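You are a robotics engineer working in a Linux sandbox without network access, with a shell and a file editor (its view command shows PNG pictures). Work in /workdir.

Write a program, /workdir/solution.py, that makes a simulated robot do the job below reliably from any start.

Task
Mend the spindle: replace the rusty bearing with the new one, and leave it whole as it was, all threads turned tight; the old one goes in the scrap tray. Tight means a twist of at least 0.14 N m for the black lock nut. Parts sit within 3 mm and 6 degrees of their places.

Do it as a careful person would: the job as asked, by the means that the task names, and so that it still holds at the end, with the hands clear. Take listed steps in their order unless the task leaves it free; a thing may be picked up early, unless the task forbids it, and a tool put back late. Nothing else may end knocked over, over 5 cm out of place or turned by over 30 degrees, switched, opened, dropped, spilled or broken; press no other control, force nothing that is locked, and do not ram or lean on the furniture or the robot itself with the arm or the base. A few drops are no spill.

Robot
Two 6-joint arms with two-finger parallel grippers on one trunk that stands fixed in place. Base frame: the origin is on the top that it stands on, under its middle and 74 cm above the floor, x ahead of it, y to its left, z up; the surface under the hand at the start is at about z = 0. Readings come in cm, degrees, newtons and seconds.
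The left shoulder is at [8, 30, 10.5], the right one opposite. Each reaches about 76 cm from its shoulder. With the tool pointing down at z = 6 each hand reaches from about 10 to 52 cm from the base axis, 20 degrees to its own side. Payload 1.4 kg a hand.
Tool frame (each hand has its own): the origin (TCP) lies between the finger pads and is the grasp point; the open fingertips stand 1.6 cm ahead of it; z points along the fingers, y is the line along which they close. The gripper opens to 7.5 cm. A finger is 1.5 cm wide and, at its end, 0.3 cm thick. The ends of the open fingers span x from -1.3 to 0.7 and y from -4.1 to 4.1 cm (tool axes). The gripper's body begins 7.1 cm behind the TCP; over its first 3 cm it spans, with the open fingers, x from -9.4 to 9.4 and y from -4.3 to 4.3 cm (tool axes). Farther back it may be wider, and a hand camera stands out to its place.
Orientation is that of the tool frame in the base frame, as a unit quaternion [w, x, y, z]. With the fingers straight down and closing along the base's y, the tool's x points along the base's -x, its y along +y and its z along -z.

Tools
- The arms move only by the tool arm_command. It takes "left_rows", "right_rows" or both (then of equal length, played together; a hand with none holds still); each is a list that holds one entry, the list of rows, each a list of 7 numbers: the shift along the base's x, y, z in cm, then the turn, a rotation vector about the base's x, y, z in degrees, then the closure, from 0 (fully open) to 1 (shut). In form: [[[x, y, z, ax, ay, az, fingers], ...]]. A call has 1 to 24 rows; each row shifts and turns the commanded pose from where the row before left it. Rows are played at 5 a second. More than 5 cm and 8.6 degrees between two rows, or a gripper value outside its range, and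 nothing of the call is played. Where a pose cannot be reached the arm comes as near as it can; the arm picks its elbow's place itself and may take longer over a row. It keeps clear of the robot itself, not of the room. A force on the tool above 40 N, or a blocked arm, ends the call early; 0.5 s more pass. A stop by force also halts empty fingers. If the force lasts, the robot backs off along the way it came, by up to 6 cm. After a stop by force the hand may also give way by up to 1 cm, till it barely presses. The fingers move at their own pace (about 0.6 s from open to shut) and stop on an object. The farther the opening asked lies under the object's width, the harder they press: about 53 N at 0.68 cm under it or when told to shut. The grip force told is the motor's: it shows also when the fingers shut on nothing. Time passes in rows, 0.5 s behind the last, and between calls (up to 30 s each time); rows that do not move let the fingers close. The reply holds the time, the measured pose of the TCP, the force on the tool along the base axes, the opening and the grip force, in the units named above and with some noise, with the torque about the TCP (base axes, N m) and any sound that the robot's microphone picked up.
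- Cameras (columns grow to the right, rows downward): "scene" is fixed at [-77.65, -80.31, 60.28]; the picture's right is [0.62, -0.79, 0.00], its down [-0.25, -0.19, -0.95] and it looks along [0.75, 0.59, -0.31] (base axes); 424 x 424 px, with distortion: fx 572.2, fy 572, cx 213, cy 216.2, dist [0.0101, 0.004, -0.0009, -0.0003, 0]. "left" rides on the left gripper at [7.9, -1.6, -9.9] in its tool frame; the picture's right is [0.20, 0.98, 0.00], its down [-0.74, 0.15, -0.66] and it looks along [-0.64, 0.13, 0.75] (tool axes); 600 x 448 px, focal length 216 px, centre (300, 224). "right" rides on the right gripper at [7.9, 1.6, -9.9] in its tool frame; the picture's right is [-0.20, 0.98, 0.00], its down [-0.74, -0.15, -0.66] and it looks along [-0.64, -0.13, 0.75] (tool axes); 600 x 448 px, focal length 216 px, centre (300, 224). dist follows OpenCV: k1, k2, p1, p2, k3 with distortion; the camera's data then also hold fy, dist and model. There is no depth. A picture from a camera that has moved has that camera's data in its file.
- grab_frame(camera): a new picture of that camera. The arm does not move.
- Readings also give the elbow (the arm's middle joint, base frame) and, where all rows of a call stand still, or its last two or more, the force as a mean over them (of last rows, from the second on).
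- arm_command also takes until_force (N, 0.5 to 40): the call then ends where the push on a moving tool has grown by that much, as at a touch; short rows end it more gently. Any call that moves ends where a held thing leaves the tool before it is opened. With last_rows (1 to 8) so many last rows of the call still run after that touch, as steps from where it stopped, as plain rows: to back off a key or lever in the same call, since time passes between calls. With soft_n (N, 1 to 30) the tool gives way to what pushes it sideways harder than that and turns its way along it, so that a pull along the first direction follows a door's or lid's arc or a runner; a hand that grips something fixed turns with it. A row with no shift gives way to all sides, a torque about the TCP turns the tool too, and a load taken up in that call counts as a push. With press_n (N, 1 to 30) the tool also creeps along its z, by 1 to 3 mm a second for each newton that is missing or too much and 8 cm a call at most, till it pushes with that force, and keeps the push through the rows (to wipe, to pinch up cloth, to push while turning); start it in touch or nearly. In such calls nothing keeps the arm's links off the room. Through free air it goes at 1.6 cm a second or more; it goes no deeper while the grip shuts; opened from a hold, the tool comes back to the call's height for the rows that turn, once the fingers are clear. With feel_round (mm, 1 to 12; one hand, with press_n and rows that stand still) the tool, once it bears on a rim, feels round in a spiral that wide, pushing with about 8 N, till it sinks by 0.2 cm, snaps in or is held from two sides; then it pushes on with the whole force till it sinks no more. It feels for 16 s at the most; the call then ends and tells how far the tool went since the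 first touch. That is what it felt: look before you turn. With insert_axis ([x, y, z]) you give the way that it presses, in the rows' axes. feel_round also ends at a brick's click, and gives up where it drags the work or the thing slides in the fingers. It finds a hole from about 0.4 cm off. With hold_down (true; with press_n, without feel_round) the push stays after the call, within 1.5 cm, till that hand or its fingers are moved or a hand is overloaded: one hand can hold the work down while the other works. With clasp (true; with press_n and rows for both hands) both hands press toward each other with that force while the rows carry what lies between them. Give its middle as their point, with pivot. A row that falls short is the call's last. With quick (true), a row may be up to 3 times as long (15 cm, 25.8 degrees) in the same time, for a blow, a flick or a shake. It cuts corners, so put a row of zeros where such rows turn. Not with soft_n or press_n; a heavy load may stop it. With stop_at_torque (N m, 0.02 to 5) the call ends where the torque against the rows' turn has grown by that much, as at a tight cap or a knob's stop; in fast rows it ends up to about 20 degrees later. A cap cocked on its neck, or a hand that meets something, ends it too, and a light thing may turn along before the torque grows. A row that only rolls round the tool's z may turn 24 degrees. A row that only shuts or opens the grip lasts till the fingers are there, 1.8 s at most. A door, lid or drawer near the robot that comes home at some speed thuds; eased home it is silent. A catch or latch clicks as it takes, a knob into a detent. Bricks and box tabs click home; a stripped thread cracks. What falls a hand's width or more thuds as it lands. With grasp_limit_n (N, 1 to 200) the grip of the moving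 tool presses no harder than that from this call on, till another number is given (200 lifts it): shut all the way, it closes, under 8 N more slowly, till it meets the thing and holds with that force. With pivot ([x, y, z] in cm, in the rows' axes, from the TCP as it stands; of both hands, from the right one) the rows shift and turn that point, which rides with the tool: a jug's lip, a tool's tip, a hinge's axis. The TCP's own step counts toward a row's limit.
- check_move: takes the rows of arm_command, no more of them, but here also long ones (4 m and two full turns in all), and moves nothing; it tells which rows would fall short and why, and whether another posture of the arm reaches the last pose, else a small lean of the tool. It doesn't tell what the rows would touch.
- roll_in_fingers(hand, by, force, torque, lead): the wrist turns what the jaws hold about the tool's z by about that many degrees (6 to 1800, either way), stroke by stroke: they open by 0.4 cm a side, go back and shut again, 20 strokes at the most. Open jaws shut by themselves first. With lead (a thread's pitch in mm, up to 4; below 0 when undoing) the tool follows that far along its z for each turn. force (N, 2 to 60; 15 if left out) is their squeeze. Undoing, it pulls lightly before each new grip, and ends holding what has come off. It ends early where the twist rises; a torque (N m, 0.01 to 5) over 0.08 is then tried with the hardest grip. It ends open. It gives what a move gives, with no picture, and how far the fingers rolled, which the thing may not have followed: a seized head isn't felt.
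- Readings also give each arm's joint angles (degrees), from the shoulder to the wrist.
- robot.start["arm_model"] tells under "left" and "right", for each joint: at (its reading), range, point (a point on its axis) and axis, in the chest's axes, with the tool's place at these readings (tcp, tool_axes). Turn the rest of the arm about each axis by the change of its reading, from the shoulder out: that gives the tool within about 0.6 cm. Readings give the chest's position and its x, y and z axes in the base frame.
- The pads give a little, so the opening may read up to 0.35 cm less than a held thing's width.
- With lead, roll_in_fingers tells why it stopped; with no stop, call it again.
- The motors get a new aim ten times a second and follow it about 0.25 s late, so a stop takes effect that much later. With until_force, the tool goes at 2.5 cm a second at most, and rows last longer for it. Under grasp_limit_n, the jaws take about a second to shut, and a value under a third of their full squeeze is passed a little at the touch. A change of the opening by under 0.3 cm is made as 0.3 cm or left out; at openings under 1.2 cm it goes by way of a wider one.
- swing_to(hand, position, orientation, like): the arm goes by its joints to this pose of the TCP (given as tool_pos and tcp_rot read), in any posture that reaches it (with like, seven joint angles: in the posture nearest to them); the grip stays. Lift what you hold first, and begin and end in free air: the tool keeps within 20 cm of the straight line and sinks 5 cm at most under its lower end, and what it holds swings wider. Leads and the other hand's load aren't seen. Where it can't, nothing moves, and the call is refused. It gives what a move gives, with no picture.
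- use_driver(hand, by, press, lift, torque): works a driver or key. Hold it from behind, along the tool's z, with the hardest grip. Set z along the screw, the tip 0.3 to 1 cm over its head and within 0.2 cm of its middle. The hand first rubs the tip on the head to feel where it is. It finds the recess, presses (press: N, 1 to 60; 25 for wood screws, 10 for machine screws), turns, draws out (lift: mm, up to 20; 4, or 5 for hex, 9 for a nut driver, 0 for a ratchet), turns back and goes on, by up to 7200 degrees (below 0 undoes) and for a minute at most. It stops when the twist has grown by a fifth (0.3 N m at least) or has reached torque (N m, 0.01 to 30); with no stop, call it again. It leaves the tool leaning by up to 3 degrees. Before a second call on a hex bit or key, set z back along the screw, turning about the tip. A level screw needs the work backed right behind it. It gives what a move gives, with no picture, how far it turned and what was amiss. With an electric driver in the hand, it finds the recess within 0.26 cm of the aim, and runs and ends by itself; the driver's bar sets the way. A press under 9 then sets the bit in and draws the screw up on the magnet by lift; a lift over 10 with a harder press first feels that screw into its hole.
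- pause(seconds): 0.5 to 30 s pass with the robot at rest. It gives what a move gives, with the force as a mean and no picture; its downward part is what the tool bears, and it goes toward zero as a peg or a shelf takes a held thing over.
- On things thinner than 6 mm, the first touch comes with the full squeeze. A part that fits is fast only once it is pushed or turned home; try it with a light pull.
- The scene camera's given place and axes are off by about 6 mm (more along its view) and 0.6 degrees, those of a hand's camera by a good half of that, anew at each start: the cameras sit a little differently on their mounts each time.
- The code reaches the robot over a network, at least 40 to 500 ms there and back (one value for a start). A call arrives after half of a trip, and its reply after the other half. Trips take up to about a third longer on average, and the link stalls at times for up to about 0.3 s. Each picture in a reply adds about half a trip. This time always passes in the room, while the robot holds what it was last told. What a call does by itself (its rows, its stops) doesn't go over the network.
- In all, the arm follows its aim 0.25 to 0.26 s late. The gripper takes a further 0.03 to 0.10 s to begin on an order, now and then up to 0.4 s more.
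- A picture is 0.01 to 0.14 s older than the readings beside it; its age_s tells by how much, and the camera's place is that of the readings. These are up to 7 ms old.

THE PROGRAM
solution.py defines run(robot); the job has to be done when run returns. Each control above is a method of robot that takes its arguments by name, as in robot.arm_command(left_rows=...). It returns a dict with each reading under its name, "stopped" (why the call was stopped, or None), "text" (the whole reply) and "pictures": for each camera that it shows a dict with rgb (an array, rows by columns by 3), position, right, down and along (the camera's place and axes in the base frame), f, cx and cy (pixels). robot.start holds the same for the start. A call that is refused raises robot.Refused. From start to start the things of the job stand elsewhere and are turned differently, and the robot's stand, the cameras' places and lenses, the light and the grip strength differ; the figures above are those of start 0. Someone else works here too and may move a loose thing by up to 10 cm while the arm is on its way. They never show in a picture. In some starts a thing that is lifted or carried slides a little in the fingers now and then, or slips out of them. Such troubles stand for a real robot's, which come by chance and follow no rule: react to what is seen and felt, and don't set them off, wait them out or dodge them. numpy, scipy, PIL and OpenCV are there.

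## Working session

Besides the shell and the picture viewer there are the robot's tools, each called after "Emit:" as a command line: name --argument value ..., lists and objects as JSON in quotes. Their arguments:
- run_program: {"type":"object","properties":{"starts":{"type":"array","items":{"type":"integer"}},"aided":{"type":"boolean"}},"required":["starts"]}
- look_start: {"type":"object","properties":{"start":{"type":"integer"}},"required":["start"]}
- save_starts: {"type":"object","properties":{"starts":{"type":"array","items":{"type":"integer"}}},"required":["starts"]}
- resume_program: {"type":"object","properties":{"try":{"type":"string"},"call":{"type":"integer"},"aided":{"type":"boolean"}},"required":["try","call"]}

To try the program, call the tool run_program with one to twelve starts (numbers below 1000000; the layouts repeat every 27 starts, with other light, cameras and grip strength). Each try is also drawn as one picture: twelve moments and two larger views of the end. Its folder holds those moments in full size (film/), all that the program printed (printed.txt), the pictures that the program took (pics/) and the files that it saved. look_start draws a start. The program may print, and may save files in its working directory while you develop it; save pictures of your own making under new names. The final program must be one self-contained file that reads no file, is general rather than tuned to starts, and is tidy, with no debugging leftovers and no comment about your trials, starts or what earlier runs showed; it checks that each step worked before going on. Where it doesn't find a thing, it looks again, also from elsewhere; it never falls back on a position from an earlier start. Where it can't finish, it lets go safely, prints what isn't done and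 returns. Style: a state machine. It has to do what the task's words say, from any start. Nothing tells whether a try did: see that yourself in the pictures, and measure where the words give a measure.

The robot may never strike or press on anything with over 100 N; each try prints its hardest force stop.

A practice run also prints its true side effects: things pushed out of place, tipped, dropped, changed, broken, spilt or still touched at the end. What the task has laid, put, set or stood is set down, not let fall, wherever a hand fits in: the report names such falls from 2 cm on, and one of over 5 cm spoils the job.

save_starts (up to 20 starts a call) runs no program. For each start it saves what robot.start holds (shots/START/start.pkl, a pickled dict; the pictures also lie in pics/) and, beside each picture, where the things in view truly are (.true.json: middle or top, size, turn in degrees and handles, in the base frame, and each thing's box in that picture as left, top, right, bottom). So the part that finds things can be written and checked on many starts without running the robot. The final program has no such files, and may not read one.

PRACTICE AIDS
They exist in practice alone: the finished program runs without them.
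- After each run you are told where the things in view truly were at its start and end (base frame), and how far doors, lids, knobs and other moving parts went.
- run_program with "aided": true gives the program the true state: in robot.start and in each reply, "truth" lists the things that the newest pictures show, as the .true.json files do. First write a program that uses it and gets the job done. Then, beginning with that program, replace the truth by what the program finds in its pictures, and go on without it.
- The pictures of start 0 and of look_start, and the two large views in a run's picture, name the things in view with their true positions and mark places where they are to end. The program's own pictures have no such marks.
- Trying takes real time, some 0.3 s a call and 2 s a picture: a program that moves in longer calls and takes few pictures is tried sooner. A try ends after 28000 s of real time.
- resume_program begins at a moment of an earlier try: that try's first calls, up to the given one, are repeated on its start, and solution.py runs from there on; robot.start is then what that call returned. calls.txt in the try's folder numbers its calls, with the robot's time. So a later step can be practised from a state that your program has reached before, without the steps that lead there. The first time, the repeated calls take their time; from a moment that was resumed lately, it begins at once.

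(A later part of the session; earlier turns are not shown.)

View /tmp/v.png

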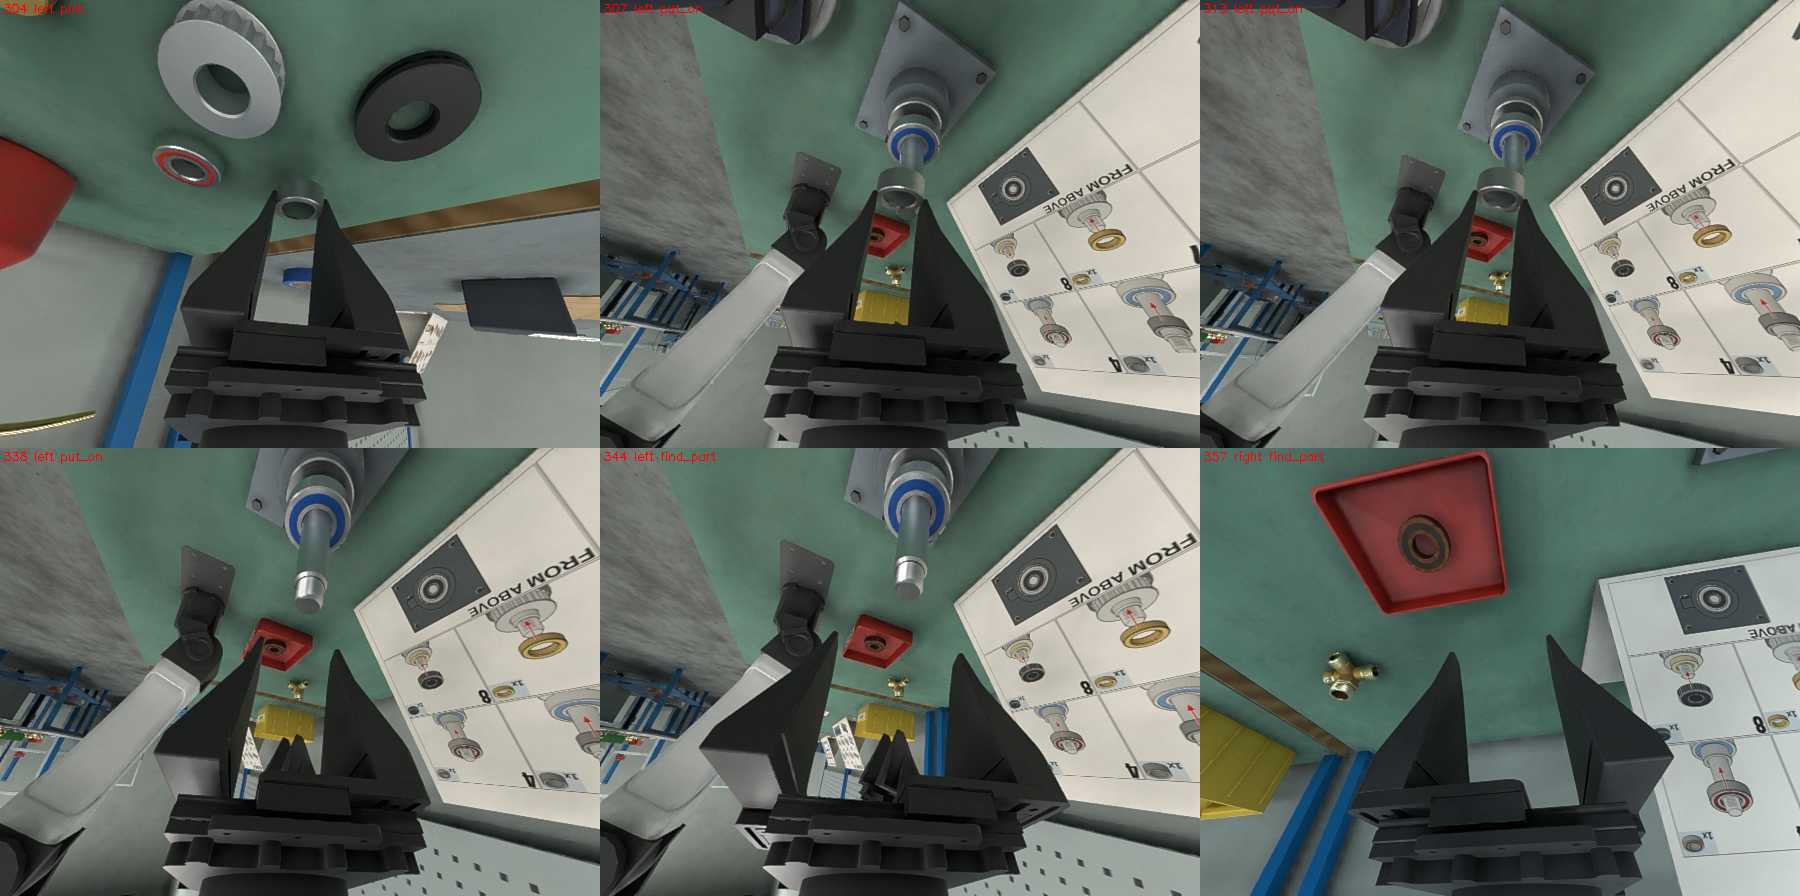

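```bash
cd /workdir && wc -l src/* && cat src/f_job.py
```

```text
  138 src/a_geometry.py
  174 src/b_shapes.py
  306 src/c_vision.py
  383 src/d_arm.py
  116 src/e_bench.py
  693 src/f_job.py
 1810 total


# --------------------------------------------------------------------------------------- job

class Job:
    """The state machine. Each state is a method that checks its own result and returns the next state."""

    PITCH = 25           # the tool's lean that keeps the gripper's body off the shaft
    SWEEP = 110          # half of one stroke on the nut
    TWIST = .33          # N m that the nut is tightened with, beyond the wrist's friction
    PATIENCE = 6         # how often one step may fail
    MOST_STATES = 400    # how many states the whole job may pass through

    def __init__(self, robot):
        self.calibration = Calibration()
        self.left, self.right = (Arm(robot, hand, self.calibration) for hand in ("left", "right"))
        self.stack, self.rise = [RUSTY] + MENDED[1:], 0.      # rise: of the top part, above its seat
        self.arm, self.bench = self.left, Bench(self.calibration, self.stack)
        self.spindle_seen, self.calibrated = False, set()
        self.missing, self.laid = [NEW], set()                # parts to look for, and those on spots chosen for them
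        self.lookouts = cycle(product((65, 40, 85, 55), (self.left, self.right)))
        self.nut_engaged, self.scrapped, self.tight = True, False, False
        self.troubles, self.failures = (Trouble, robot.Refused), Counter()

    def run(self):
        state = self.retract
        for _ in range(self.MOST_STATES):
            try:
                state = state()
            except self.troubles as trouble:
                print("%s: %s" % (state.__name__, trouble))
                step = self.step(state)
                self.failures[step] += 1
                state = self.recover if self.failures[step] < self.PATIENCE else self.give_up
            if state is None:
                return
        self.give_up()

    def step(self, state):
        """What tells one use of a state from the others."""
        return state.__name__, len(self.stack), self.scrapped

    # what the states share

    @property
    def spindle(self):
        return self.calibration.spindle().p

    def on_shaft(self, level):
        return self.spindle + UP * level

    def nearest_arms(self, place):
        return sorted((self.left, self.right), key=lambda arm: arm.reach(place))

    def next_part(self):
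        """The part to be scrapped or fitted next, if any."""
        if RUSTY in self.stack or NUT in self.stack:
            return None
        return MENDED[len(self.stack)] if self.scrapped else RUSTY

    def overview(self, arm, bearing):
        return arm.facing(arm.point(17, bearing, 21), 18)

    def rest(self, arm):
        arm.travel(self.overview(arm, 0))

    def use(self, arm):
        """Makes this the working arm, after the other has drawn back."""
        if arm is not self.arm:
            self.rest(self.arm)
            self.arm = arm
        return arm

    def sight_spindle(self):
        """Takes a picture and calibrates the working arm by the spindle in it."""
        for _ in range(2):
            view = self.arm.look()
            if self.arm.locate_spindle(view, spindle_solid(self.stack, self.rise)):
                return view
        raise Trouble("the spindle does not look as expected")

    def height_on_shaft(self, view, part, lowest):
        """Where a part is seen on the shaft (the middle of its underside), or None."""
        frame, shaft = view.camera.inverse(), Solid([(*self.spindle[:2], .85, 0, SHAFT_TOP)])
        hidden = lambda points: view.behind_fingers(points) | shaft.blocks(view.camera.apply(points), view.camera.p)
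        best, found = .52 if part is SLEEVE else .3, None        # the bare shaft looks much like the sleeve
        for level in np.arange(lowest - .2, SHAFT_TOP + .2, .5):
            aside = within(.7 if level > SHAFT_TOP - .5 else .08, .08)
            places = self.on_shaft(level) + lattice(aside, aside, np.arange(0, .5, .05))
            scores = view.rate(part_solid(part), frame, places + UP * part.height / 2, hidden)
            scores -= .1 * span(places, self.spindle)
            if scores.max() > best:
                best, found = scores.max(), places[scores.argmax()]
        return found

    def check_grip(self):
        arm = self.arm
        if not arm.spans(arm.load.part):
            raise Trouble("the %s has left the fingers" % arm.load.part.name)

    def plan(self, arm, options, width, target=None):
        """The first of some (pose, ...) options that keeps clear of things and that the arm can reach."""
        rooms = [self.bench.clearance(option[0], width, target) for option in options]
        spare = .7 + .3 * self.failures[self.step(self.pick)]
        for least, most in ((1.2, np.inf), (.4, 1.2)):
            for option, room in zip(options, rooms):
                if least <= room <= most and arm.can_reach(option[0], spare):
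                    return option
        return None

    def swivels(self, arm):
        return [arm.side * swivel for swivel in (0, 20, 35, 50, -30, 70, -60, 95, -90)]

    def hover(self, place, swivel):
        """Brings the held part to a place in the air and takes a picture from there."""
        self.arm.travel(self.arm.placing(place, swivel))
        self.check_grip()
        view = self.arm.look()
        self.arm.locate_load(view)
        return view

    def lay_down(self, place, swivel, width):
        """Lowers the held part till it bears at a place, lets go, and notes where it then lies."""
        arm, part = self.arm, self.arm.load.part
        arm.slide(arm.placing(place + 1.5 * UP, swivel), until_force=15)
        arm.settle(arm.placing(place + 1.2 * UP, swivel), .3, .5, 2)
        for depth in (.5, .5, 1., 1.5):
            self.check_grip()
            arm.slide(arm.placing(place - depth * UP, swivel), pace=.4, until_force=9)
            height = arm.load_place[2] - place[2]
            if .25 - depth < height < .6:
                break
        if height > 1.2:
            raise Trouble("something is in the way of the " + part.name)
        laid = arm.load_place + UP * part.height / 2
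        arm.release(width)
        self.missing.append(part)
        arm.lift(4.5)
        view = arm.look()
        found = view.match_flat(part, laid, 1.5)
        if found is None:
            raise Trouble("the %s is not where it was laid" % part.name)
        self.record(part, found, view)
        self.laid.add(part)

    # states

    def retract(self):
        """Draws both hands back from where they start, narrow and outward, so that they hook nothing."""
        for arm in (self.right, self.left):
            arm.set_opening(1.5)
            aside = arm.pose.shifted([-2, 2.5 * arm.side, 1])
            if not arm.slide(aside, self.overview(arm, 10 * arm.side)):
                raise Trouble("the %s arm was stopped on its way" % arm.hand)
            arm.set_opening(arm.OPEN)
        return self.decide

    def decide(self):
        """Chooses the next step from where the parts are."""
        load, top = self.arm.load, self.stack[-1] if self.stack else None
        if not self.spindle_seen:
            return self.find_spindle
        if len(self.calibrated) < 2:
            return self.calibrate
        if load and abs(load.pitch) > 40:
            return self.tip_over
        if load and load.part is RUSTY:
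            return self.scrap
        if load:
            return self.put_on if load.part is self.next_part() and abs(load.pitch - self.PITCH) < 5 else self.park
        if not self.bench.tray:
            return self.find_tray
        if self.missing:
            return self.find_part
        if self.bench.askew():
            return self.pick
        if RUSTY in self.stack:
            return self.unscrew if self.nut_engaged else self.take_off
        if top and self.rise > (THREAD_LENGTH + .25 if top is NUT else .25):
            return self.take_off
        if top is not NUT:
            return self.pick
        if self.rise < THREAD_LENGTH / 2 and not self.nut_engaged:
            return self.take_sideways
        return self.finish if self.tight else self.screw

    def find_spindle(self):
        """Looks for the spindle with either hand, from other bearings each time, and once more facing it."""
        for _ in range(6):
            bearing, arm = next(self.lookouts)
            if self.spot_spindle(arm, -arm.side * bearing) and self.spot_spindle(arm, arm.bearing(self.spindle)):
                self.spindle_seen = True
                return self.decide
        raise Trouble("the spindle was not found")

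    def spot_spindle(self, arm, bearing):
        """Begins the calibration afresh with what looks most like the spindle from above a bearing."""
        def support(place):
            self.calibration.restart(place)
            return arm.locate_spindle(view, spindle_solid(self.stack))

        self.use(arm).travel(self.overview(arm, bearing))
        view = arm.look()
        places = [place + [0, 0, quarter] for place in view.spindle_places() for quarter in (0, 90)]
        return places and support(max(places, key=support)) and support(self.calibration.x[:3])

    def calibrate(self):
        """Looks at the spindle from several poses with one arm, and over that arm's side of the bench."""
        arm = self.use(self.arm if self.arm.hand not in self.calibrated else
                       self.left if self.arm is self.right else self.right)
        arm.travel(self.overview(arm, arm.bearing(self.spindle)))
        arm.locate_spindle(arm.look(), spindle_solid(self.stack))
        matched = 0
        for back, aside, z, pitch, swivel in ((4, 0, 21.5, 20, 0), (0, 2, 20.5, 25, -30), (2, -2, 20, 18, 35)):
            point = arm.point(arm.reach(self.spindle) - back, arm.bearing(self.spindle) + 2 * aside, z)
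            arm.slide(arm.facing(point, pitch, swivel))
            matched += arm.locate_spindle(arm.look(), spindle_solid(self.stack)) > 0
        if matched < 2 or not arm.mount_known:
            self.spindle_seen, self.calibrated = False, set()
            raise Trouble("the %s arm could not be calibrated" % arm.hand)
        self.calibrated.add(arm.hand)
        self.survey()
        return self.decide

    def survey(self):
        """Looks over the working arm's side of the bench."""
        for bearing in (-55, -5, 45):
            self.arm.travel(self.overview(self.arm, self.arm.side * bearing))
            self.take_stock(self.arm.look())

    def take_stock(self, view):
        """Notes the bare bench, the tray and the missing parts in a view from above."""
        self.bench.note(view)
        self.bench.tray = self.bench.tray or view.find_tray()
        for part in list(self.missing):
            pose = next((pose for pose in view.part_matches(part) if self.bench.is_new(view, part, pose)), None)
            if pose:
                self.record(part, pose, view)

    def record(self, part, pose, view):
        """Notes how a missing part was seen to lie. The rusty bearing is done with once it lies in the tray."""
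        self.missing.remove(part)
        self.laid.discard(part)
        if part is RUSTY and view.is_in_tray(pose.p):
            self.scrapped = True
        else:
            self.bench.parts[part] = self.bench.borne(part, pose, view.camera.p)

    def search(self, arms, found):
        """Looks over the bench, first from above, then toward the arms' feet, then far out, till found()."""
        def poses(arm):
            bearings = sorted(arm.side * np.arange(-90, 91, 45), key=lambda b: abs(b - arm.bearing(arm.pose.p)))
            yield [arm.facing(arm.point(17, b, 16), 4) for b in bearings]
            yield [arm.facing(arm.point(20, arm.side * b, 15), 0, arm.side * swivel)
                   for b, swivel in ((-10, -100), (-40, -100), (-25, 0), (-50, 100), (0, 100))]
            yield [arm.facing(arm.point(21, b, 27), 35) for b in bearings]

        for stage, arm in product(range(3), arms):
            for pose in list(poses(self.use(arm)))[stage]:
                if self.bench.clearance(pose, arm.OPEN) > 2:
                    arm.travel(pose)
                    self.take_stock(arm.look())
                    if found():
                        return True
        return False

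    def find_tray(self):
        if not self.search([self.right, self.left], lambda: self.bench.tray):
            raise Trouble("the scrap tray was not found")
        return self.decide

    def find_part(self):
        """Looks for a missing part on the shaft and all over the bench."""
        arm, part = self.arm, self.missing[0]
        arm.opening = arm.OPEN
        if arm.pose.p[2] < 10:
            arm.travel(Pose(at_height(arm.pose.p, 10), arm.pose.R))
        view = arm.look()
        self.take_stock(view)
        if part in self.missing and not any(other.seat >= part.seat for other in self.stack):
            arm.travel(arm.gripping(self.on_shaft(SHAFT_TOP + 2.2), 0, self.PITCH))
            view = self.sight_spindle()
            floor = self.stack[-1].seat + self.stack[-1].height if self.stack else RUSTY.seat
            place = self.height_on_shaft(view, part, floor)
            if place is not None and view.has_colour(part, Pose(place + UP * part.height / 2)):
                self.missing.remove(part)
                self.stack.append(part)
                self.rise = place[2] - part.seat
                return self.decide
            self.take_stock(view)
        arms = sorted((self.left, self.right), key=lambda other: other is not arm)
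        if part in self.missing and not self.search(arms, lambda: part not in self.missing):
            raise Trouble("the %s was not found" % part.name)
        return self.decide

    def reach_round_nut(self):
        """Brings the nearer hand upright round the nut."""
        arm = self.use(self.nearest_arms(self.spindle)[0])
        arm.opening = 2 * NUT.radius + 2
        arm.travel(arm.facing(self.on_shaft(arm.HIGH), 12))
        self.sight_spindle()
        arm.settle(arm.facing(self.on_shaft(arm.HIGH - .6), 8), .25, .5, 2)
        if not arm.slide(arm.facing(self.nut_grip(), 0), pace=1, until_force=15):
            raise Trouble("the fingers met something on their way round the nut")
        self.measure_nut()
        return arm

    def nut_grip(self):
        return self.on_shaft(NUT.seat + self.rise * .75 + 1.32)

    def measure_nut(self):
        place = self.height_on_shaft(self.sight_spindle(), NUT, NUT.seat)
        if place is None:
            raise Trouble("the nut was not seen")
        self.rise = np.clip(place[2] - NUT.seat, 0, THREAD_LENGTH)

    def stroke(self, way, squeeze, step=13., press=0., **options):
        """One stroke on the nut, undoing (1) or doing up (-1). Returns its angle and whether it ran to its end."""
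        arm = self.arm
        arm.twist(self.nut_grip(), -way * self.SWEEP)
< truncated lines 329-393 >
...d_on_shaft():
            raise Trouble("the %s did not come clear of the shaft" % part.name)
        return self.decide

    def load_on_shaft(self):
        place = self.arm.load_place
        return span(place, self.spindle) < 1.5 and place[2] < SHAFT_TOP + .3

    def draw_off(self):
        """Lifts the held part off the shaft, easing off where it sticks. Failing that, lowers it and lets go."""
        arm, part = self.arm, self.arm.load.part
        for _ in range(3):
            arm.slide(arm.placing(self.on_shaft(SHAFT_TOP + 1.1)), pace=1, until_force=16)
            self.check_grip()
            if arm.load_place[2] > SHAFT_TOP + .5:
                return
            arm.play([arm.q])
        arm.slide(arm.placing(self.on_shaft(part.seat)), pace=.5, until_force=10)
        arm.release(2 * part.radius + 1.4)
        self.missing.append(part)
        self.nut_engaged = part is NUT and RUSTY in self.stack
        raise Trouble("the %s sticks on the shaft" % part.name)

    def parking_arm(self):
        """The arm on the side away from the tray."""
        return self.nearest_arms(self.bench.tray.p)[1]

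    def park(self):
        """Lays the held part on a bare spot of the bench."""
        arm, part = self.arm, self.arm.load.part
        width = 2 * part.radius + 1.4
        for _ in range(4):
            options = [(arm.placing(spot, swivel), spot, swivel)
                       for spot in self.bench.spots(arm, arm.load.pitch) for swivel in self.swivels(arm)[:3]]
            option = self.plan(arm, options, width)
            if option is None:
                self.survey()
                raise Trouble("there is no room for the " + part.name)
            _, spot, swivel = option
            view = self.hover(spot + 8 * UP, swivel)
            self.bench.note(view)
            if self.bench.is_bare(view, spot):
                self.lay_down(spot, swivel, width)
                return self.decide
        raise Trouble("no bare spot was found for the " + part.name)

    def scrap(self):
        """Lays the rusty bearing in the tray, looking for the tray again on the way down."""
        arm, width = self.arm, 2 * RUSTY.radius + .9
        if not self.bench.tray and not self.search([arm], lambda: self.bench.tray):
            raise Trouble("the scrap tray was not found")
        tray = self.bench.tray
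        floor = sorted(lattice([-1, 0, 1], [-2.2, 0, 2.2], [TRAY_FLOOR]), key=np.linalg.norm)
        options = [(arm.placing(tray.apply(spot), swivel), spot, swivel)
                   for spot in floor for swivel in self.swivels(arm)]
        option = self.plan(arm, options, width)
        if option is None:
            raise Trouble("the scrap tray cannot be reached")
        _, spot, swivel = option
        self.bench.tray = self.hover(tray.apply(spot) + 9 * UP, swivel).find_tray() or tray
        if span(self.bench.tray.p, tray.p) > 2:
            raise Trouble("the scrap tray is not where it was")
        place = at_height(tray.apply(spot) + self.bench.tray.p - tray.p, TRAY_FLOOR)
        if not self.hover(place + 4.5 * UP, swivel).is_in_tray(place):
            self.bench.tray = None
            raise Trouble("the scrap tray is not under the hand")
        self.lay_down(place, swivel, width)
        return self.decide

    def grasp(self, arm, part, pitch, swivel, height=0):
        """The tool round a part on the bench, or some height above that. A tilted part is taken deeper."""
        pose = self.bench.parts[part]
        depth = part.height / 2 + .5 * (1 - pose.R[2, 2])
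        return arm.gripping(pose.p + UP * (height - depth), part.gap, pitch, swivel)

    def plan_grasp(self, part):
        """An arm, a lean and a swivel for taking a part across a level diameter, or None.

        The working lean is tried first. A steeper one keeps the gripper's body off tall things beyond the part.
        """
        pose, width = self.bench.parts[part], 2 * part.radius + 1.8
        arms = self.nearest_arms(self.bench.tray.p if part is RUSTY else pose.p)
        for arm in (arm for arm in arms if arm.reach(pose.p) < 48):
            self.use(arm)
            if arm.reach(pose.p) < 23:
                arm.travel(self.overview(arm, arm.bearing(pose.p)))
            leans, swivels = [self.PITCH, 12, 0, -12, -24, 36], self.swivels(arm)
            if pose.R[2, 2] < .99:
                downhill = bearing_of(pose.R[:, 2]) - arm.bearing(pose.p)
                leans, swivels = [0, 12, -12, -24, self.PITCH], [(downhill + way) % 360 - 180 for way in (0, 180)]
            elif span(pose.p, self.spindle) < 12:
                inward = (bearing_of(self.spindle - pose.p) - arm.bearing(pose.p) + 180) % 360 - 180
                leans += [44] if is_askew(part, pose) else []
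                swivels += [inward, inward + 15, inward - 15]
            options = [(self.grasp(arm, part, pitch, swivel), pitch, swivel) for pitch in leans for swivel in swivels]
            if part not in self.laid:
                options = self.bench.roomiest_first(arm, options, width)
            option = self.plan(arm, options, width, pose.p)
            if option:
                return arm, option[1], option[2]
        return None

    def pick(self):
        """Takes a part that lies askew, or else the next one, looking for it again on the way down.

        Where the fingers cannot get at it, a part that is in their way is taken first.
        """
        wanted = self.bench.askew() or self.next_part()
        for part in self.bench.cluster(wanted):
            plan = self.plan_grasp(part)
            if plan:
                break
        else:
            del self.bench.parts[wanted]
            self.missing.append(wanted)
            raise Trouble("the %s cannot be reached" % wanted.name)
        (arm, pitch, swivel), askew = plan, is_askew(part, self.bench.parts[part])
        grasp = lambda height: self.grasp(arm, part, pitch, swivel, height)
        arm.opening = 2 * part.radius + 1.8
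        for height, reach in [(5.5, 1.5)] if askew else [(7.5, 2.4), (3., 1.)]:
            arm.travel(grasp(height))
            view, expected = arm.look(), self.bench.parts.pop(part).p
            found = askew and view.match_askew(part, expected) or view.match_flat(part, expected, reach)
            if found is None:
                self.missing.append(part)
                raise Trouble("the %s is not where it was" % part.name)
            self.bench.parts[part] = found
        arm.settle(grasp(part.height + .4), .2, .4, 3)
        arm.slide(grasp(0), pace=.5, until_force=12)
        arm.settle(grasp(0), .18, .12)
        if np.linalg.norm(grasp(0).p - arm.pose.p) > .5:
            raise Trouble("the fingers did not get round the " + part.name)
        arm.grip(part, found.p, found.R[:, 2])
        del self.bench.parts[part]
        arm.lift(3)
        self.check_grip()
        if not arm.locate_load(arm.look()):
            raise Trouble("the %s was not seen in the fingers" % part.name)
        return self.decide

    def aim(self, level):
        """Looks at the shaft and the held part, and brings the part over the shaft at a level."""
        arm = self.arm
        self.check_grip()
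        if not arm.locate_load(self.sight_spindle()):
            raise Trouble("the %s was not seen in the fingers" % arm.load.part.name)
        arm.settle(arm.placing(self.on_shaft(level)), .07, .15, 5)

    def feel_for_shaft(self, radius):
        """Bears down lightly and circles, so that the held part drops over what it rests on."""
        arm = self.arm
        below = self.on_shaft(arm.load_place[2] - .45)
        spiral = [below + turn(UP * 45 * k) @ [radius * min(1, (k + 2) / 14), 0, 0] for k in range(21)]
        arm.play(arm.leading(arm.route([arm.placing(point) for point in spiral + [below]])))

    def lower_onto(self, seat):
        """Lowers the held part along the shaft in steps too short to press hard, feeling round where it catches."""
        arm, catches = self.arm, 0
        low_enough = min(seat + .35, SHAFT_TOP - .28)
        while arm.load_place[2] > low_enough and catches < (3 if arm.load_place[2] > SHAFT_TOP - .25 else 6):
            goal = max(arm.load_place[2] - 1.2, seat - .45)
            arm.slide(arm.placing(self.on_shaft(goal)), pace=.5)
            self.check_grip()
            if arm.load_place[2] > max(goal + .6, low_enough):
                self.feel_for_shaft(.25 + .08 * (catches % 3))
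                catches += 1
        if arm.load_place[2] > min(seat + 1.2, SHAFT_TOP - .25):
            raise Trouble("the %s does not go down the shaft" % arm.load.part.name)

    def put_on(self):
        """Slips the held part over the shaft and lets it go on its seat."""
        arm, part = self.arm, self.arm.load.part
        seat = part.seat + (THREAD_LENGTH if part is NUT else 0)
        arm.travel(arm.placing(self.on_shaft(SHAFT_TOP + 1.2)))
        self.aim(SHAFT_TOP + .65)
        self.aim(SHAFT_TOP + .3)
        if abs(arm.load.pitch - self.PITCH) > 5:
            return self.decide
        self.lower_onto(seat)
        arm.release(2 * part.radius + 1.4)
        self.missing.append(part)
        arm.slide(arm.gripping(self.on_shaft(max(SHAFT_TOP, seat + part.height) + 1.2), 0, self.PITCH))
        view = arm.look()
        arm.locate_spindle(view, spindle_solid(self.stack + [part], seat - part.seat))
        place = self.height_on_shaft(view, part, part.seat)
        if place is None:
            raise Trouble("the %s is not on the shaft" % part.name)
        self.missing.remove(part)
        self.stack.append(part)
        self.rise = place[2] - part.seat
        if not -THREAD_LENGTH / 2 < place[2] - seat < .25:
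            raise Trouble("the %s is not on its seat" % part.name)
        self.rise = seat - part.seat
        return self.decide

    def take_sideways(self):
        """A nut that has slid past its thread is upside down. Takes it off again with the fingers level."""
        arm, place = self.use(self.nearest_arms(self.spindle)[1]), self.on_shaft(NUT.seat + self.rise)
        arm.opening = 2 * NUT.radius + 2
        arm.travel(arm.gripping(self.on_shaft(SHAFT_TOP + 1.5), 0, self.PITCH))
        self.sight_spindle()
        goal = arm.gripping(place, .15, 90) @ Pose([0, 0, .8])
        arm.slide(goal.shifted(3 * UP))
        arm.settle(goal.shifted(1.8 * UP), .2, .3)
        arm.slide(goal, pace=.5, until_force=12)
        arm.settle(goal, .2, .15)
        arm.grip(NUT, place + UP * NUT.height / 2)
        self.stack.pop()
        self.rise = 0.
        for level in np.arange(place[2] + .7, SHAFT_TOP + 1.9, .7):
            arm.slide(arm.placing(self.on_shaft(level)), pace=.5)
            self.check_grip()
        if self.load_on_shaft():
            raise Trouble("the %s did not come clear of the shaft" % NUT.name)
        arm.slide(arm.facing(at_height(arm.pose.p, arm.HIGH + 1), self.PITCH))
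        return self.decide

    def tip_over(self):
        """Sets the held part on its rim, leaning so far that it settles on a face: the nut on its other one."""
        arm, part = self.arm, self.arm.load.part
        width, pitch = 2 * part.radius + 2, 30 if arm.load.pitch % 180 < 85 else -35
        options = [(arm.placing(spot, swivel, pitch - arm.load.pitch),)
                   for spot in self.bench.spots(arm, pitch) for swivel in self.swivels(arm)[::np.sign(pitch)]]
        option = self.plan(arm, options, width)
        if option is None:
            self.survey()
            raise Trouble("there is no room for the " + part.name)
        arm.travel(option[0].shifted(2.3 * UP))
        arm.slide(option[0].shifted(-1.1 * UP), pace=.4, until_force=8)
        self.check_grip()
        arm.release(width)
        self.missing.append(part)
        arm.lift(6)
        return self.decide

    def screw(self):
        """Runs the nut down its thread."""
        self.nut_engaged = True
        self.reach_round_nut()
        for count in range(20):
            starting, near = self.rise > THREAD_LENGTH - .2, self.rise < .15
            _, ended = self.stroke(-1, .5, 8 if near else 13, .3 * starting, stop_at_torque=.15)
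            if not ended or near or count % 3 == 2:
                self.arm.release(self.arm.opening)
                self.measure_nut()
            if not ended and self.rise < .22:
                return self.tighten
        raise Trouble("the nut does not run down")

    def tighten(self):
        """Turns the nut on in small steps till it resists with the twist wanted."""
        arm = self.arm
        arm.twist(self.nut_grip(), 85)
        arm.twist(self.nut_grip(), 70, step=4)
        friction = abs(arm.torque)
        arm.settle(arm.facing(self.nut_grip(), 0, 70), .12, .2)
        arm.set_opening(2 * NUT.radius - 1.1)
        if not arm.spans(NUT):
            raise Trouble("the fingers missed the nut")
        goal, twist = arm.swivel(), 0
        while twist < self.TWIST and goal > -40:
            goal -= 3 if twist < .15 else 1.5
            arm.play([arm.joints_toward(arm.facing(self.nut_grip(), 0, goal), arm.q)])
            twist = arm.torque - friction
        arm.release(2 * NUT.radius + 2)
        self.measure_nut()
        self.leave_nut()
        if twist < self.TWIST or self.rise > .25:
            raise Trouble("the nut is not tight")
        self.rise, self.tight = 0., True
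        return self.decide

    def recover(self):
        """Finds out whether the hand still holds its part, and lifts it clear."""
        arm = self.arm
        if arm.load and not arm.spans(arm.load.part):
            self.missing.append(arm.load.part)
            arm.load = None
        if not arm.load:
            arm.set_opening(max(arm.width + .8, arm.opening))
        elif self.load_on_shaft():
            self.draw_off()
        at_spindle = span(arm.pose.p, self.spindle) < 5
        arm.lift(np.clip(arm.HIGH - arm.pose.p[2], 0, None if at_spindle else 3.2), until_force=25)
        return self.decide

    def finish(self):
        self.rest(self.arm)
        print("The spindle is mended and the rusty bearing is in the scrap tray.")

    def give_up(self):
        """Sets down what is held, draws the hand back and says what is left to do."""
        arm = self.arm
        with suppress(*self.troubles):
            if arm.load:
                self.park()
        with suppress(*self.troubles):
            if arm.load:
                arm.slide(arm.pose.shifted(-UP * (arm.load_place[2] + .5)), pace=.5, until_force=12)
                arm.release(2 * arm.load.part.radius + 1.4)
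        with suppress(*self.troubles):
            self.rest(arm)
        undone = [] if self.scrapped else ["the rusty bearing is not in the scrap tray"]
        undone += ["the %s is not on the spindle" % part.name for part in MENDED if part not in self.stack]
        print("Not done: " + "; ".join(undone + ["the lock nut has not been tightened"] * (not self.tight)) + ".")


def run(robot):
    Job(robot).run()
```

```bash
cd /workdir && cat src/d_arm.py
```

```text
# -------------------------------------------------------------------------------------- arms

class Trouble(Exception):
    """A step did not go as planned."""


class Calibration:
    """Kalman filter over the spindle's place (x, y, yaw) and each arm's joint errors.

    Each arm has six lasting errors and six passing ones (play and sag) that fade as the joints move.
    """

    LASTING = np.array([1.6, 1.0, 1.2, 2.2, 1.7, 2.2])
    PASSING = np.array([.2, .15, .2, .25, .25, .25])

    def __init__(self):
        self.restart(np.zeros(3))

    def restart(self, place):
        """Forgets everything but a guess of the spindle's place."""
        self.x = np.r_[place, np.zeros(24)]
        self.P = np.diag(np.r_[3., 3., 10., np.tile(np.r_[self.LASTING, self.PASSING], 2)] ** 2)

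    @staticmethod
    def first(hand):
        return 3 if hand == "left" else 15

    def joint_errors(self, hand, x=None):
        first = self.first(hand)
        return (self.x if x is None else x)[first:first + 12].reshape(2, 6).sum(0)

    def spindle(self, x=None):
        x = self.x if x is None else x
        return Pose([x[0], x[1], 0], turn([0, 0, x[2]]))

    def joints_moved(self, hand, change):
        index = self.first(hand) + 6 + np.arange(6)
        kept = np.exp(-np.abs(change) / np.array([1., 8., 8., 8., 1., 1.]) - .02)
        self.x[index] *= kept
        self.P[index] *= kept[:, None]
        self.P[:, index] *= kept
        self.P[index, index] += (1 - kept ** 2) * self.PASSING ** 2

    def spread(self, J):
        """The covariance of a camera's pose that changes with the state as J tells."""
        return J @ self.P @ J.T + np.diag([.02] * 3 + [.05] * 3) ** 2

    def absorb(self, observed, prior, fit):
        """Takes over a fit of the pose observed(x) that began from zero with the covariance prior."""
        inverse, x = np.linalg.inv, self.x
        firmness, pull = inverse(fit.covariance) - inverse(prior), inverse(fit.covariance) @ fit.x
        for _ in range(3):
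            J = jacobian(observed, x)
            before = self.spread(J)
            after, gain = inverse(inverse(before) + firmness), self.P @ J.T @ inverse(before)
            x = self.x + gain @ after @ (pull - firmness @ (observed(x) + J @ (self.x - x)))
        self.x, self.P = x, self.P - gain @ (before - after) @ gain.T
        self.P = (self.P + self.P.T) / 2


class Load(namedtuple("Load", "part pose")):
    """A part in the fingers, with the pose of its middle in the tool frame."""

    @property
    def pitch(self):
        """The tool's lean at which the part is level."""
        return np.degrees(np.arctan2(-self.pose.R[0, 2], -self.pose.R[2, 2]))


class Arm:
    """One arm with its gripper and camera. Poses are true ones, as far as the calibration knows."""

    OPEN = 7.5
    TRAIL = np.array([.25, .52, .55, .63, .48, .43])     # how far the joints trail their commands
    HIGH = 19.3                                          # the height at which a held part clears the shaft
    NEAR = (17., 21.)                                    # the reaches between which the arm swings round

    def __init__(self, robot, hand, calibration):
        self.robot, self.hand, self.calibration = robot, hand, calibration
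        self.chain = Chain(robot.start, hand)
        self.side = np.sign(self.chain.base[1])
        self.q = self.chain.home.copy()
        self.take_readings(robot.start)
        self.command, self.opening, self.load = self.q.copy(), self.width, None
        self.mount = self.chain.tool.inverse() @ Picture(robot.start["pictures"][hand]).told_pose
        self.mount_known = False
        self.calibrate_mount(Picture(robot.start["pictures"][hand]))

    # where it is

    def take_readings(self, reply):
        w, x, y, z = reply[self.hand + "_tcp_rot"]
        read = Pose(reply[self.hand + "_tool_pos"], Rotation.from_quat([x, y, z, w]).as_matrix())
        joints = np.delete(np.array(reply[self.hand + "_joint angles"], float), 2)
        q = self.chain.inverse(read, joints)
        q = joints if q is None else q
        self.calibration.joints_moved(self.hand, q - self.q)
        self.q, self.torque = q, reply[self.hand + "_ft_torque"][2]
        self.width, self.squeeze = reply[self.hand + "_gripper_width"], reply[self.hand + "_finger_force"]

    def pose_at(self, q, x=None):
        return self.chain.forward(q + self.calibration.joint_errors(self.hand, x))

    @property
    def pose(self):
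        return self.pose_at(self.q)

    @property
    def load_place(self):
        """Where the middle of the held part's underside is."""
        return (self.pose @ self.load.pose).apply(-UP * self.load.part.height / 2)

    def bearing(self, point):
        return bearing_of(point - self.chain.base)

    def reach(self, point):
        return span(point, self.chain.base)

    def swivel(self):
        """How far the tool is turned about the vertical from facing away from the arm's base."""
        pose = self.pose
        return (bearing_of(pose.R[:, 1]) - 90 - self.bearing(pose.p) + 180) % 360 - 180

    # poses

    def point(self, reach, bearing, z):
        return self.chain.base + turn(UP * bearing) @ [reach, 0, z]

    def facing(self, point, pitch, swivel=0):
        """The tool at a point, leaning away from the arm's base, or swivelled from there."""
        return Pose(point, pointing_down(self.bearing(point) + swivel, pitch))

    def gripping(self, place, gap, pitch, swivel=0):
        """The tool round a ring that lies at a place, with the fingertips by gap above it."""
        R = self.facing(place, pitch, swivel).R
        lowest = min((R @ FINGER[corner])[2] for corner in ("outer_tip", "far_tip"))
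        return Pose(place - at_height(R @ [.01 * pitch - .15, 0, 1.45], lowest - gap), R)

    def placing(self, place, swivel=0, tilt=0):
        """The tool such that the held part rests at a place, level or with some tilt."""
        R = self.facing(place, self.load.pitch + tilt, swivel).R
        return Pose(place + UP * resting_height(self.load.part, tilt) - R @ self.load.pose.p, R)

    def joints_for(self, pose, near=None):
        """The joint readings at which the tool truly has this pose, or None."""
        errors = self.calibration.joint_errors(self.hand)
        if near is None:
            near = self.chain.home * [1, 0, 0, 0, 0, 0] + [0, 0, 100, 60, 90, 0]
            near[0] += (self.bearing(pose.p) - self.bearing(self.chain.tool.p)) * self.chain.axes[0][2]
        q = self.chain.inverse(pose, near + errors)
        return None if q is None else q - errors

    def joints_toward(self, pose, q):
        """The same, but where the wrist cannot bend far enough, the tool leans outward instead."""
        across, most = turn(UP * self.bearing(pose.p))[:, 1], self.chain.limits[3, 1] - 1
        for _ in range(8):
            q = self.joints_for(pose, q)
            if q is None or q[3] < most:
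                break
            pose = pose.plus(np.r_[0, 0, 0, (most - .2 - q[3]) * across])
        if q is None or self.chain.margin(q) < -4:
            raise Trouble("a pose is out of the %s arm's reach" % self.hand)
        return q

    def route(self, stops):
        """Joint waypoints through some poses: straight in height and reach, round about the arm's base."""
        sector = lambda bearing: Pose(self.chain.base, turn(UP * bearing))
        waypoints, q, last = [], self.q, self.pose
        for goal in stops:
            a, b = self.bearing(last.p), self.bearing(goal.p)
            start = sector(a).inverse() @ last
            step = (sector(b).inverse() @ goal).minus(start)
            count = max(np.linalg.norm(step[:3]) / 1.5, np.linalg.norm(step[3:]) / 10, abs(b - a) / 6)
            for share in np.linspace(0, 1, int(count) + 2)[1:]:
                q = self.joints_toward(sector(a + share * (b - a)) @ start.plus(share * step), q)
                waypoints.append(q)
            last = goal
        return waypoints

    def stops_to(self, goal):
        """The way to a pose above everything on the bench: up, in, round, out and down."""
        def raised(pose, farthest=np.inf):
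            reach = np.clip(self.reach(pose.p), self.NEAR[0], farthest)
            return Pose(self.point(reach, self.bearing(pose.p), max(pose.p[2], self.HIGH)), pose.R)

        start = self.pose
        if span(start.p, goal.p) < 3 and min(start.p[2], goal.p[2]) > 3.5:
            return [goal]
        ends = [[pose.shifted(UP * np.clip(self.HIGH - pose.p[2], 0, 3)), raised(pose)] for pose in (start, goal)]
        swings = abs(self.bearing(start.p) - self.bearing(goal.p)) > 15
        middle = [raised(pose, self.NEAR[1]) for pose in (start, goal) if swings]
        return ends[0] + middle + ends[1][::-1] + [goal]

    def can_reach(self, goal, spare):
        """Whether the tool can come down to a pose, with so much to spare, and not meet the robot itself."""
        q = self.joints_for(goal)
        if q is None or self.chain.margin(q) < 2 or q[2] < 25:
            return False
        nearer = goal.shifted(-spare * unit(at_height(goal.p - self.chain.base, 0)))
        try:
            path = self.route(self.stops_to(nearer.shifted(7.5 * UP)) + [nearer.shifted(-.5 * UP)])
        except Trouble:
            return False
        return self.is_clear(path)

    def is_clear(self, path):
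        """Whether the arm could follow the joint commands of a path. Its end is checked most closely."""
        way = [path[int(i)] for i in np.linspace(0, len(path) - 7, 17)] if len(path) > 23 else path[:-6]
        rows = self.rows(way + path[-6:], split=False)
        return "fall short" not in self.robot.check_move(**{self.hand + "_rows": [rows]})["text"]

    # moves

    def rows(self, path, split=True, longest=1):
        """The rows that take the commanded pose through the joint commands of a path."""
        poses, rows = [self.chain.forward(q) for q in [self.command] + list(path)], []
        for a, b in zip(poses, poses[1:]):
            step = b.minus(a)
            count = 1 + split * int(max(np.linalg.norm(step[:3]) / 4.9, np.linalg.norm(step[3:]) / 8.5) / longest)
            rows += [[*map(float, step / count), float(np.clip(1 - self.opening / self.OPEN, 0, 1))]] * count
        return rows

    def play(self, path, rest=1, **options):
        """Sends the joint commands of a path. Tells whether all of it was played."""
        path = list(path) or [self.command]
        rows = self.rows(path + path[-1:] * rest, longest=3 if options.get("quick") else 1)
        for first in range(0, len(rows), 24):
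            reply = self.robot.arm_command(**{self.hand + "_rows": [rows[first:first + 24]]}, **options)
            self.take_readings(reply)
            if reply["stopped"] or "out of reach" in reply["text"]:
                self.command = self.abreast(path) if "row's line" in reply["text"] else self.q.copy()
                return False
        self.command = path[-1]
        return True

    def abreast(self, path):
        """The command on a nearly straight path that is as far along it as the tool has got."""
        commands = np.array([self.command] + path)
        points = np.array([self.chain.forward(q).p for q in commands])
        ahead = np.maximum.accumulate((points - self.chain.forward(self.q).p) @ (points[-1] - points[0]))
        return np.array([np.interp(0, ahead, joint) for joint in commands.T])

    def leading(self, waypoints):
        """The commands under which the joints, with their friction, pass through the waypoints."""
        commands, last, lead = [], self.q, np.clip(self.command - self.q, -2 * self.TRAIL, 2 * self.TRAIL)
        for q in waypoints:
            way = np.where(np.abs(q - last) > .07, np.sign(q - last), 0)
            usual = (way * lead < .6 * self.TRAIL) | (np.abs(q - self.q) > 6)
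            lead = np.where((way != 0) & usual, way * self.TRAIL * .9, lead)
            commands.append(np.clip(q + lead, self.chain.limits[:, 0] + .1, self.chain.limits[:, 1] - .1))
            last = np.where(way != 0, q, last)
        return commands

    def paced(self, commands, pace):
        """The same way in rows of about pace cm, shorter at both ends."""
        commands = np.array([self.command] + commands)
        poses = [self.chain.forward(q) for q in commands]
        steps = np.array([b.minus(a) for a, b in zip(poses, poses[1:])])
        lengths = np.maximum(np.linalg.norm(steps[:, :3], axis=1) / pace, np.linalg.norm(steps[:, 3:], axis=1) / 7.5)
        marks = np.r_[0, np.cumsum(lengths + 1e-6)]
        ramp = np.minimum(*(np.arange(1, int(marks[-1]) + 4)[::way] / 3 for way in (1, -1))).clip(None, 1)
        times = np.cumsum(ramp) * marks[-1] / ramp.sum()
        return list(np.array([np.interp(times, marks, joint) for joint in commands.T]).T)

    def slide(self, *stops, pace=2., **options):
        """Moves through some poses. Tells whether it got to the last one."""
        return self.play(self.paced(self.leading(self.route(stops)), pace), **options)

    def lift(self, height, **options):
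        """Lifts the tool straight up, or slantwise where the robot's own body is in the way."""
        for slant, way in [(0, 0), *product((1, 2), (0, 60, -60, 120, -120))]:
            aside = slant * turn(UP * (self.bearing(self.pose.p) + way))[:, 0]
            path = self.paced(self.leading(self.route([self.pose.shifted(height * UP + aside)])), 1.5)
            if self.is_clear(path):
                return self.play(path, **options)
        raise Trouble("the %s arm cannot be lifted" % self.hand)

    def travel(self, goal):
        if not self.slide(*self.stops_to(goal), pace=3.2):
            raise Trouble("the %s arm was stopped on its way" % self.hand)
        self.command = self.q + np.clip(self.command - self.q, -1.7 * self.TRAIL, 1.7 * self.TRAIL)

    def settle(self, goal, aside=.1, upward=.15, tries=4):
        """Nudges the joints till the tool stands at a pose, within so much aside and upward."""
        for _ in range(tries):
            if span(goal.p, self.pose.p) < aside and abs(goal.p[2] - self.pose.p[2]) < upward:
                break
            self.play(self.leading(self.route([goal])))

    def twist(self, point, swivel, climb=0., step=22., **options):
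        """Turns the upright tool about a point to a swivel. The fingers first take their new opening."""
        start = self.swivel()
        shares = np.linspace(0, 1, int(abs(swivel - start) / step) + 2)[1:]
        waypoints, q = [], self.q
        for share in shares:
            q = self.joints_toward(self.facing(point + UP * share * climb, 0, start + share * (swivel - start)), q)
            waypoints.append(q)
        return self.play([self.command] + self.leading(waypoints), quick=True, **options)

    # fingers

    def set_opening(self, width):
        """Opens or shuts the fingers, and gives them more time if they are late."""
        self.opening = min(width, self.OPEN)
        self.play([], rest=2)
        if abs(self.width - self.opening) > .4 and self.squeeze < 30:
            self.play([], rest=2)

    def spans(self, part):
        """Whether the fingers rest on something as wide as this part."""
        return -.62 < self.width - 2 * part.radius < .05

    def grip(self, part, middle, axis=UP):
        """Shuts the fingers firmly on a part with its middle at a point."""
        self.set_opening(2 * part.radius - 1.1)
        if not self.spans(part):
            self.set_opening(2 * part.radius + 1.4)
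            raise Trouble("the fingers missed the " + part.name)
        pose = self.pose
        x, _, z = axis @ pose.R
        self.load = Load(part, Pose(pose.inverse().apply(middle) * [1, 0, 1], turn([0, bearing_of([z, x]), 0])))

    def release(self, width):
        """Takes the push off and opens the fingers."""
        self.play([self.q + np.clip(self.command - self.q, -.7 * self.TRAIL, .7 * self.TRAIL)], rest=0)
        self.load = None
        self.set_opening(width)

    # camera

    def look(self):
        data = self.robot.grab_frame(camera=self.hand)["pictures"][self.hand]
        if not self.mount_known and not self.load:
            self.calibrate_mount(Picture(data))
        return View(data, self.pose @ self.mount, self.mount, self.width, self.load)

    def calibrate_mount(self, picture):
        """Finds how the camera truly sits on the gripper from the fingers' outline."""
        for begin in sorted(lattice(*[within(1.7, .4)] * 3, [0], [0], [0]), key=np.linalg.norm):
            fit = fit_edges(picture, Fingers(self.width), lambda x: self.mount.plus(x).inverse(), np.zeros(6),
                            np.eye(6) * .35 ** 2, edges=(6, 4, 3, 2, 1.5, 1, 1), begin=begin)
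            if fit.support > .8:
                self.mount, self.mount_known = self.mount.plus(fit.x), True
                return

    def locate_spindle(self, view, solid):
        """Fits the spindle in the newest view and updates the calibration. Gives the support, or 0 for no match."""
        calibration = self.calibration
        seen_from = lambda x: calibration.spindle(x).inverse() @ self.pose_at(self.q, x) @ self.mount
        expected = seen_from(calibration.x)
        observed = lambda x: seen_from(x).minus(expected)
        prior = calibration.spread(jacobian(observed, calibration.x))
        rough = np.linalg.eigvalsh(prior[3:, 3:]).max() > 1
        prior *= 4 if rough else 1
        fit = view.fit_spindle(solid, lambda step: expected.plus(step).inverse(), prior, rough)
        if fit.count < 200 or fit.support < (.48 if rough else .33):
            return 0
        calibration.absorb(observed, prior, fit)
        view.camera = self.pose @ self.mount
        return fit.support

    def locate_load(self, view):
        """Finds how the held part now sits in the fingers. Tells whether it was seen."""
        part, solid = self.load.part, part_solid(self.load.part)
        frame = self.mount.inverse() @ self.load.pose
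        shifts, best, begin = lattice(within(1.2, .08), [-.08, 0, .08], within(.9, .08)), 0, None
        for tilt in within(36, 4):
            R = turn([0, tilt, 0])
            scores = view.rate(solid, frame @ Pose(R=R), shifts @ R, view.behind_fingers)
            scores -= .04 * np.linalg.norm(shifts, axis=1) + .002 * abs(tilt)
            if scores.max() > best:
                best, begin = scores.max(), np.r_[shifts[scores.argmax()], tilt]
        if best < .3:
            return False
        moved = lambda x: Pose(x[:3], turn([0, x[3], 0]))
        fit = fit_edges(view, solid, lambda x: frame @ moved(x), np.zeros(4), np.diag([.3, .08, .2, 4]) ** 2,
                        (), (2, 1.5, 1.2, 1, 1), view.behind_fingers, begin)
        if fit.support < .35:
            return False
        self.load = view.load = Load(part, self.load.pose @ moved(fit.x))
        return True
```

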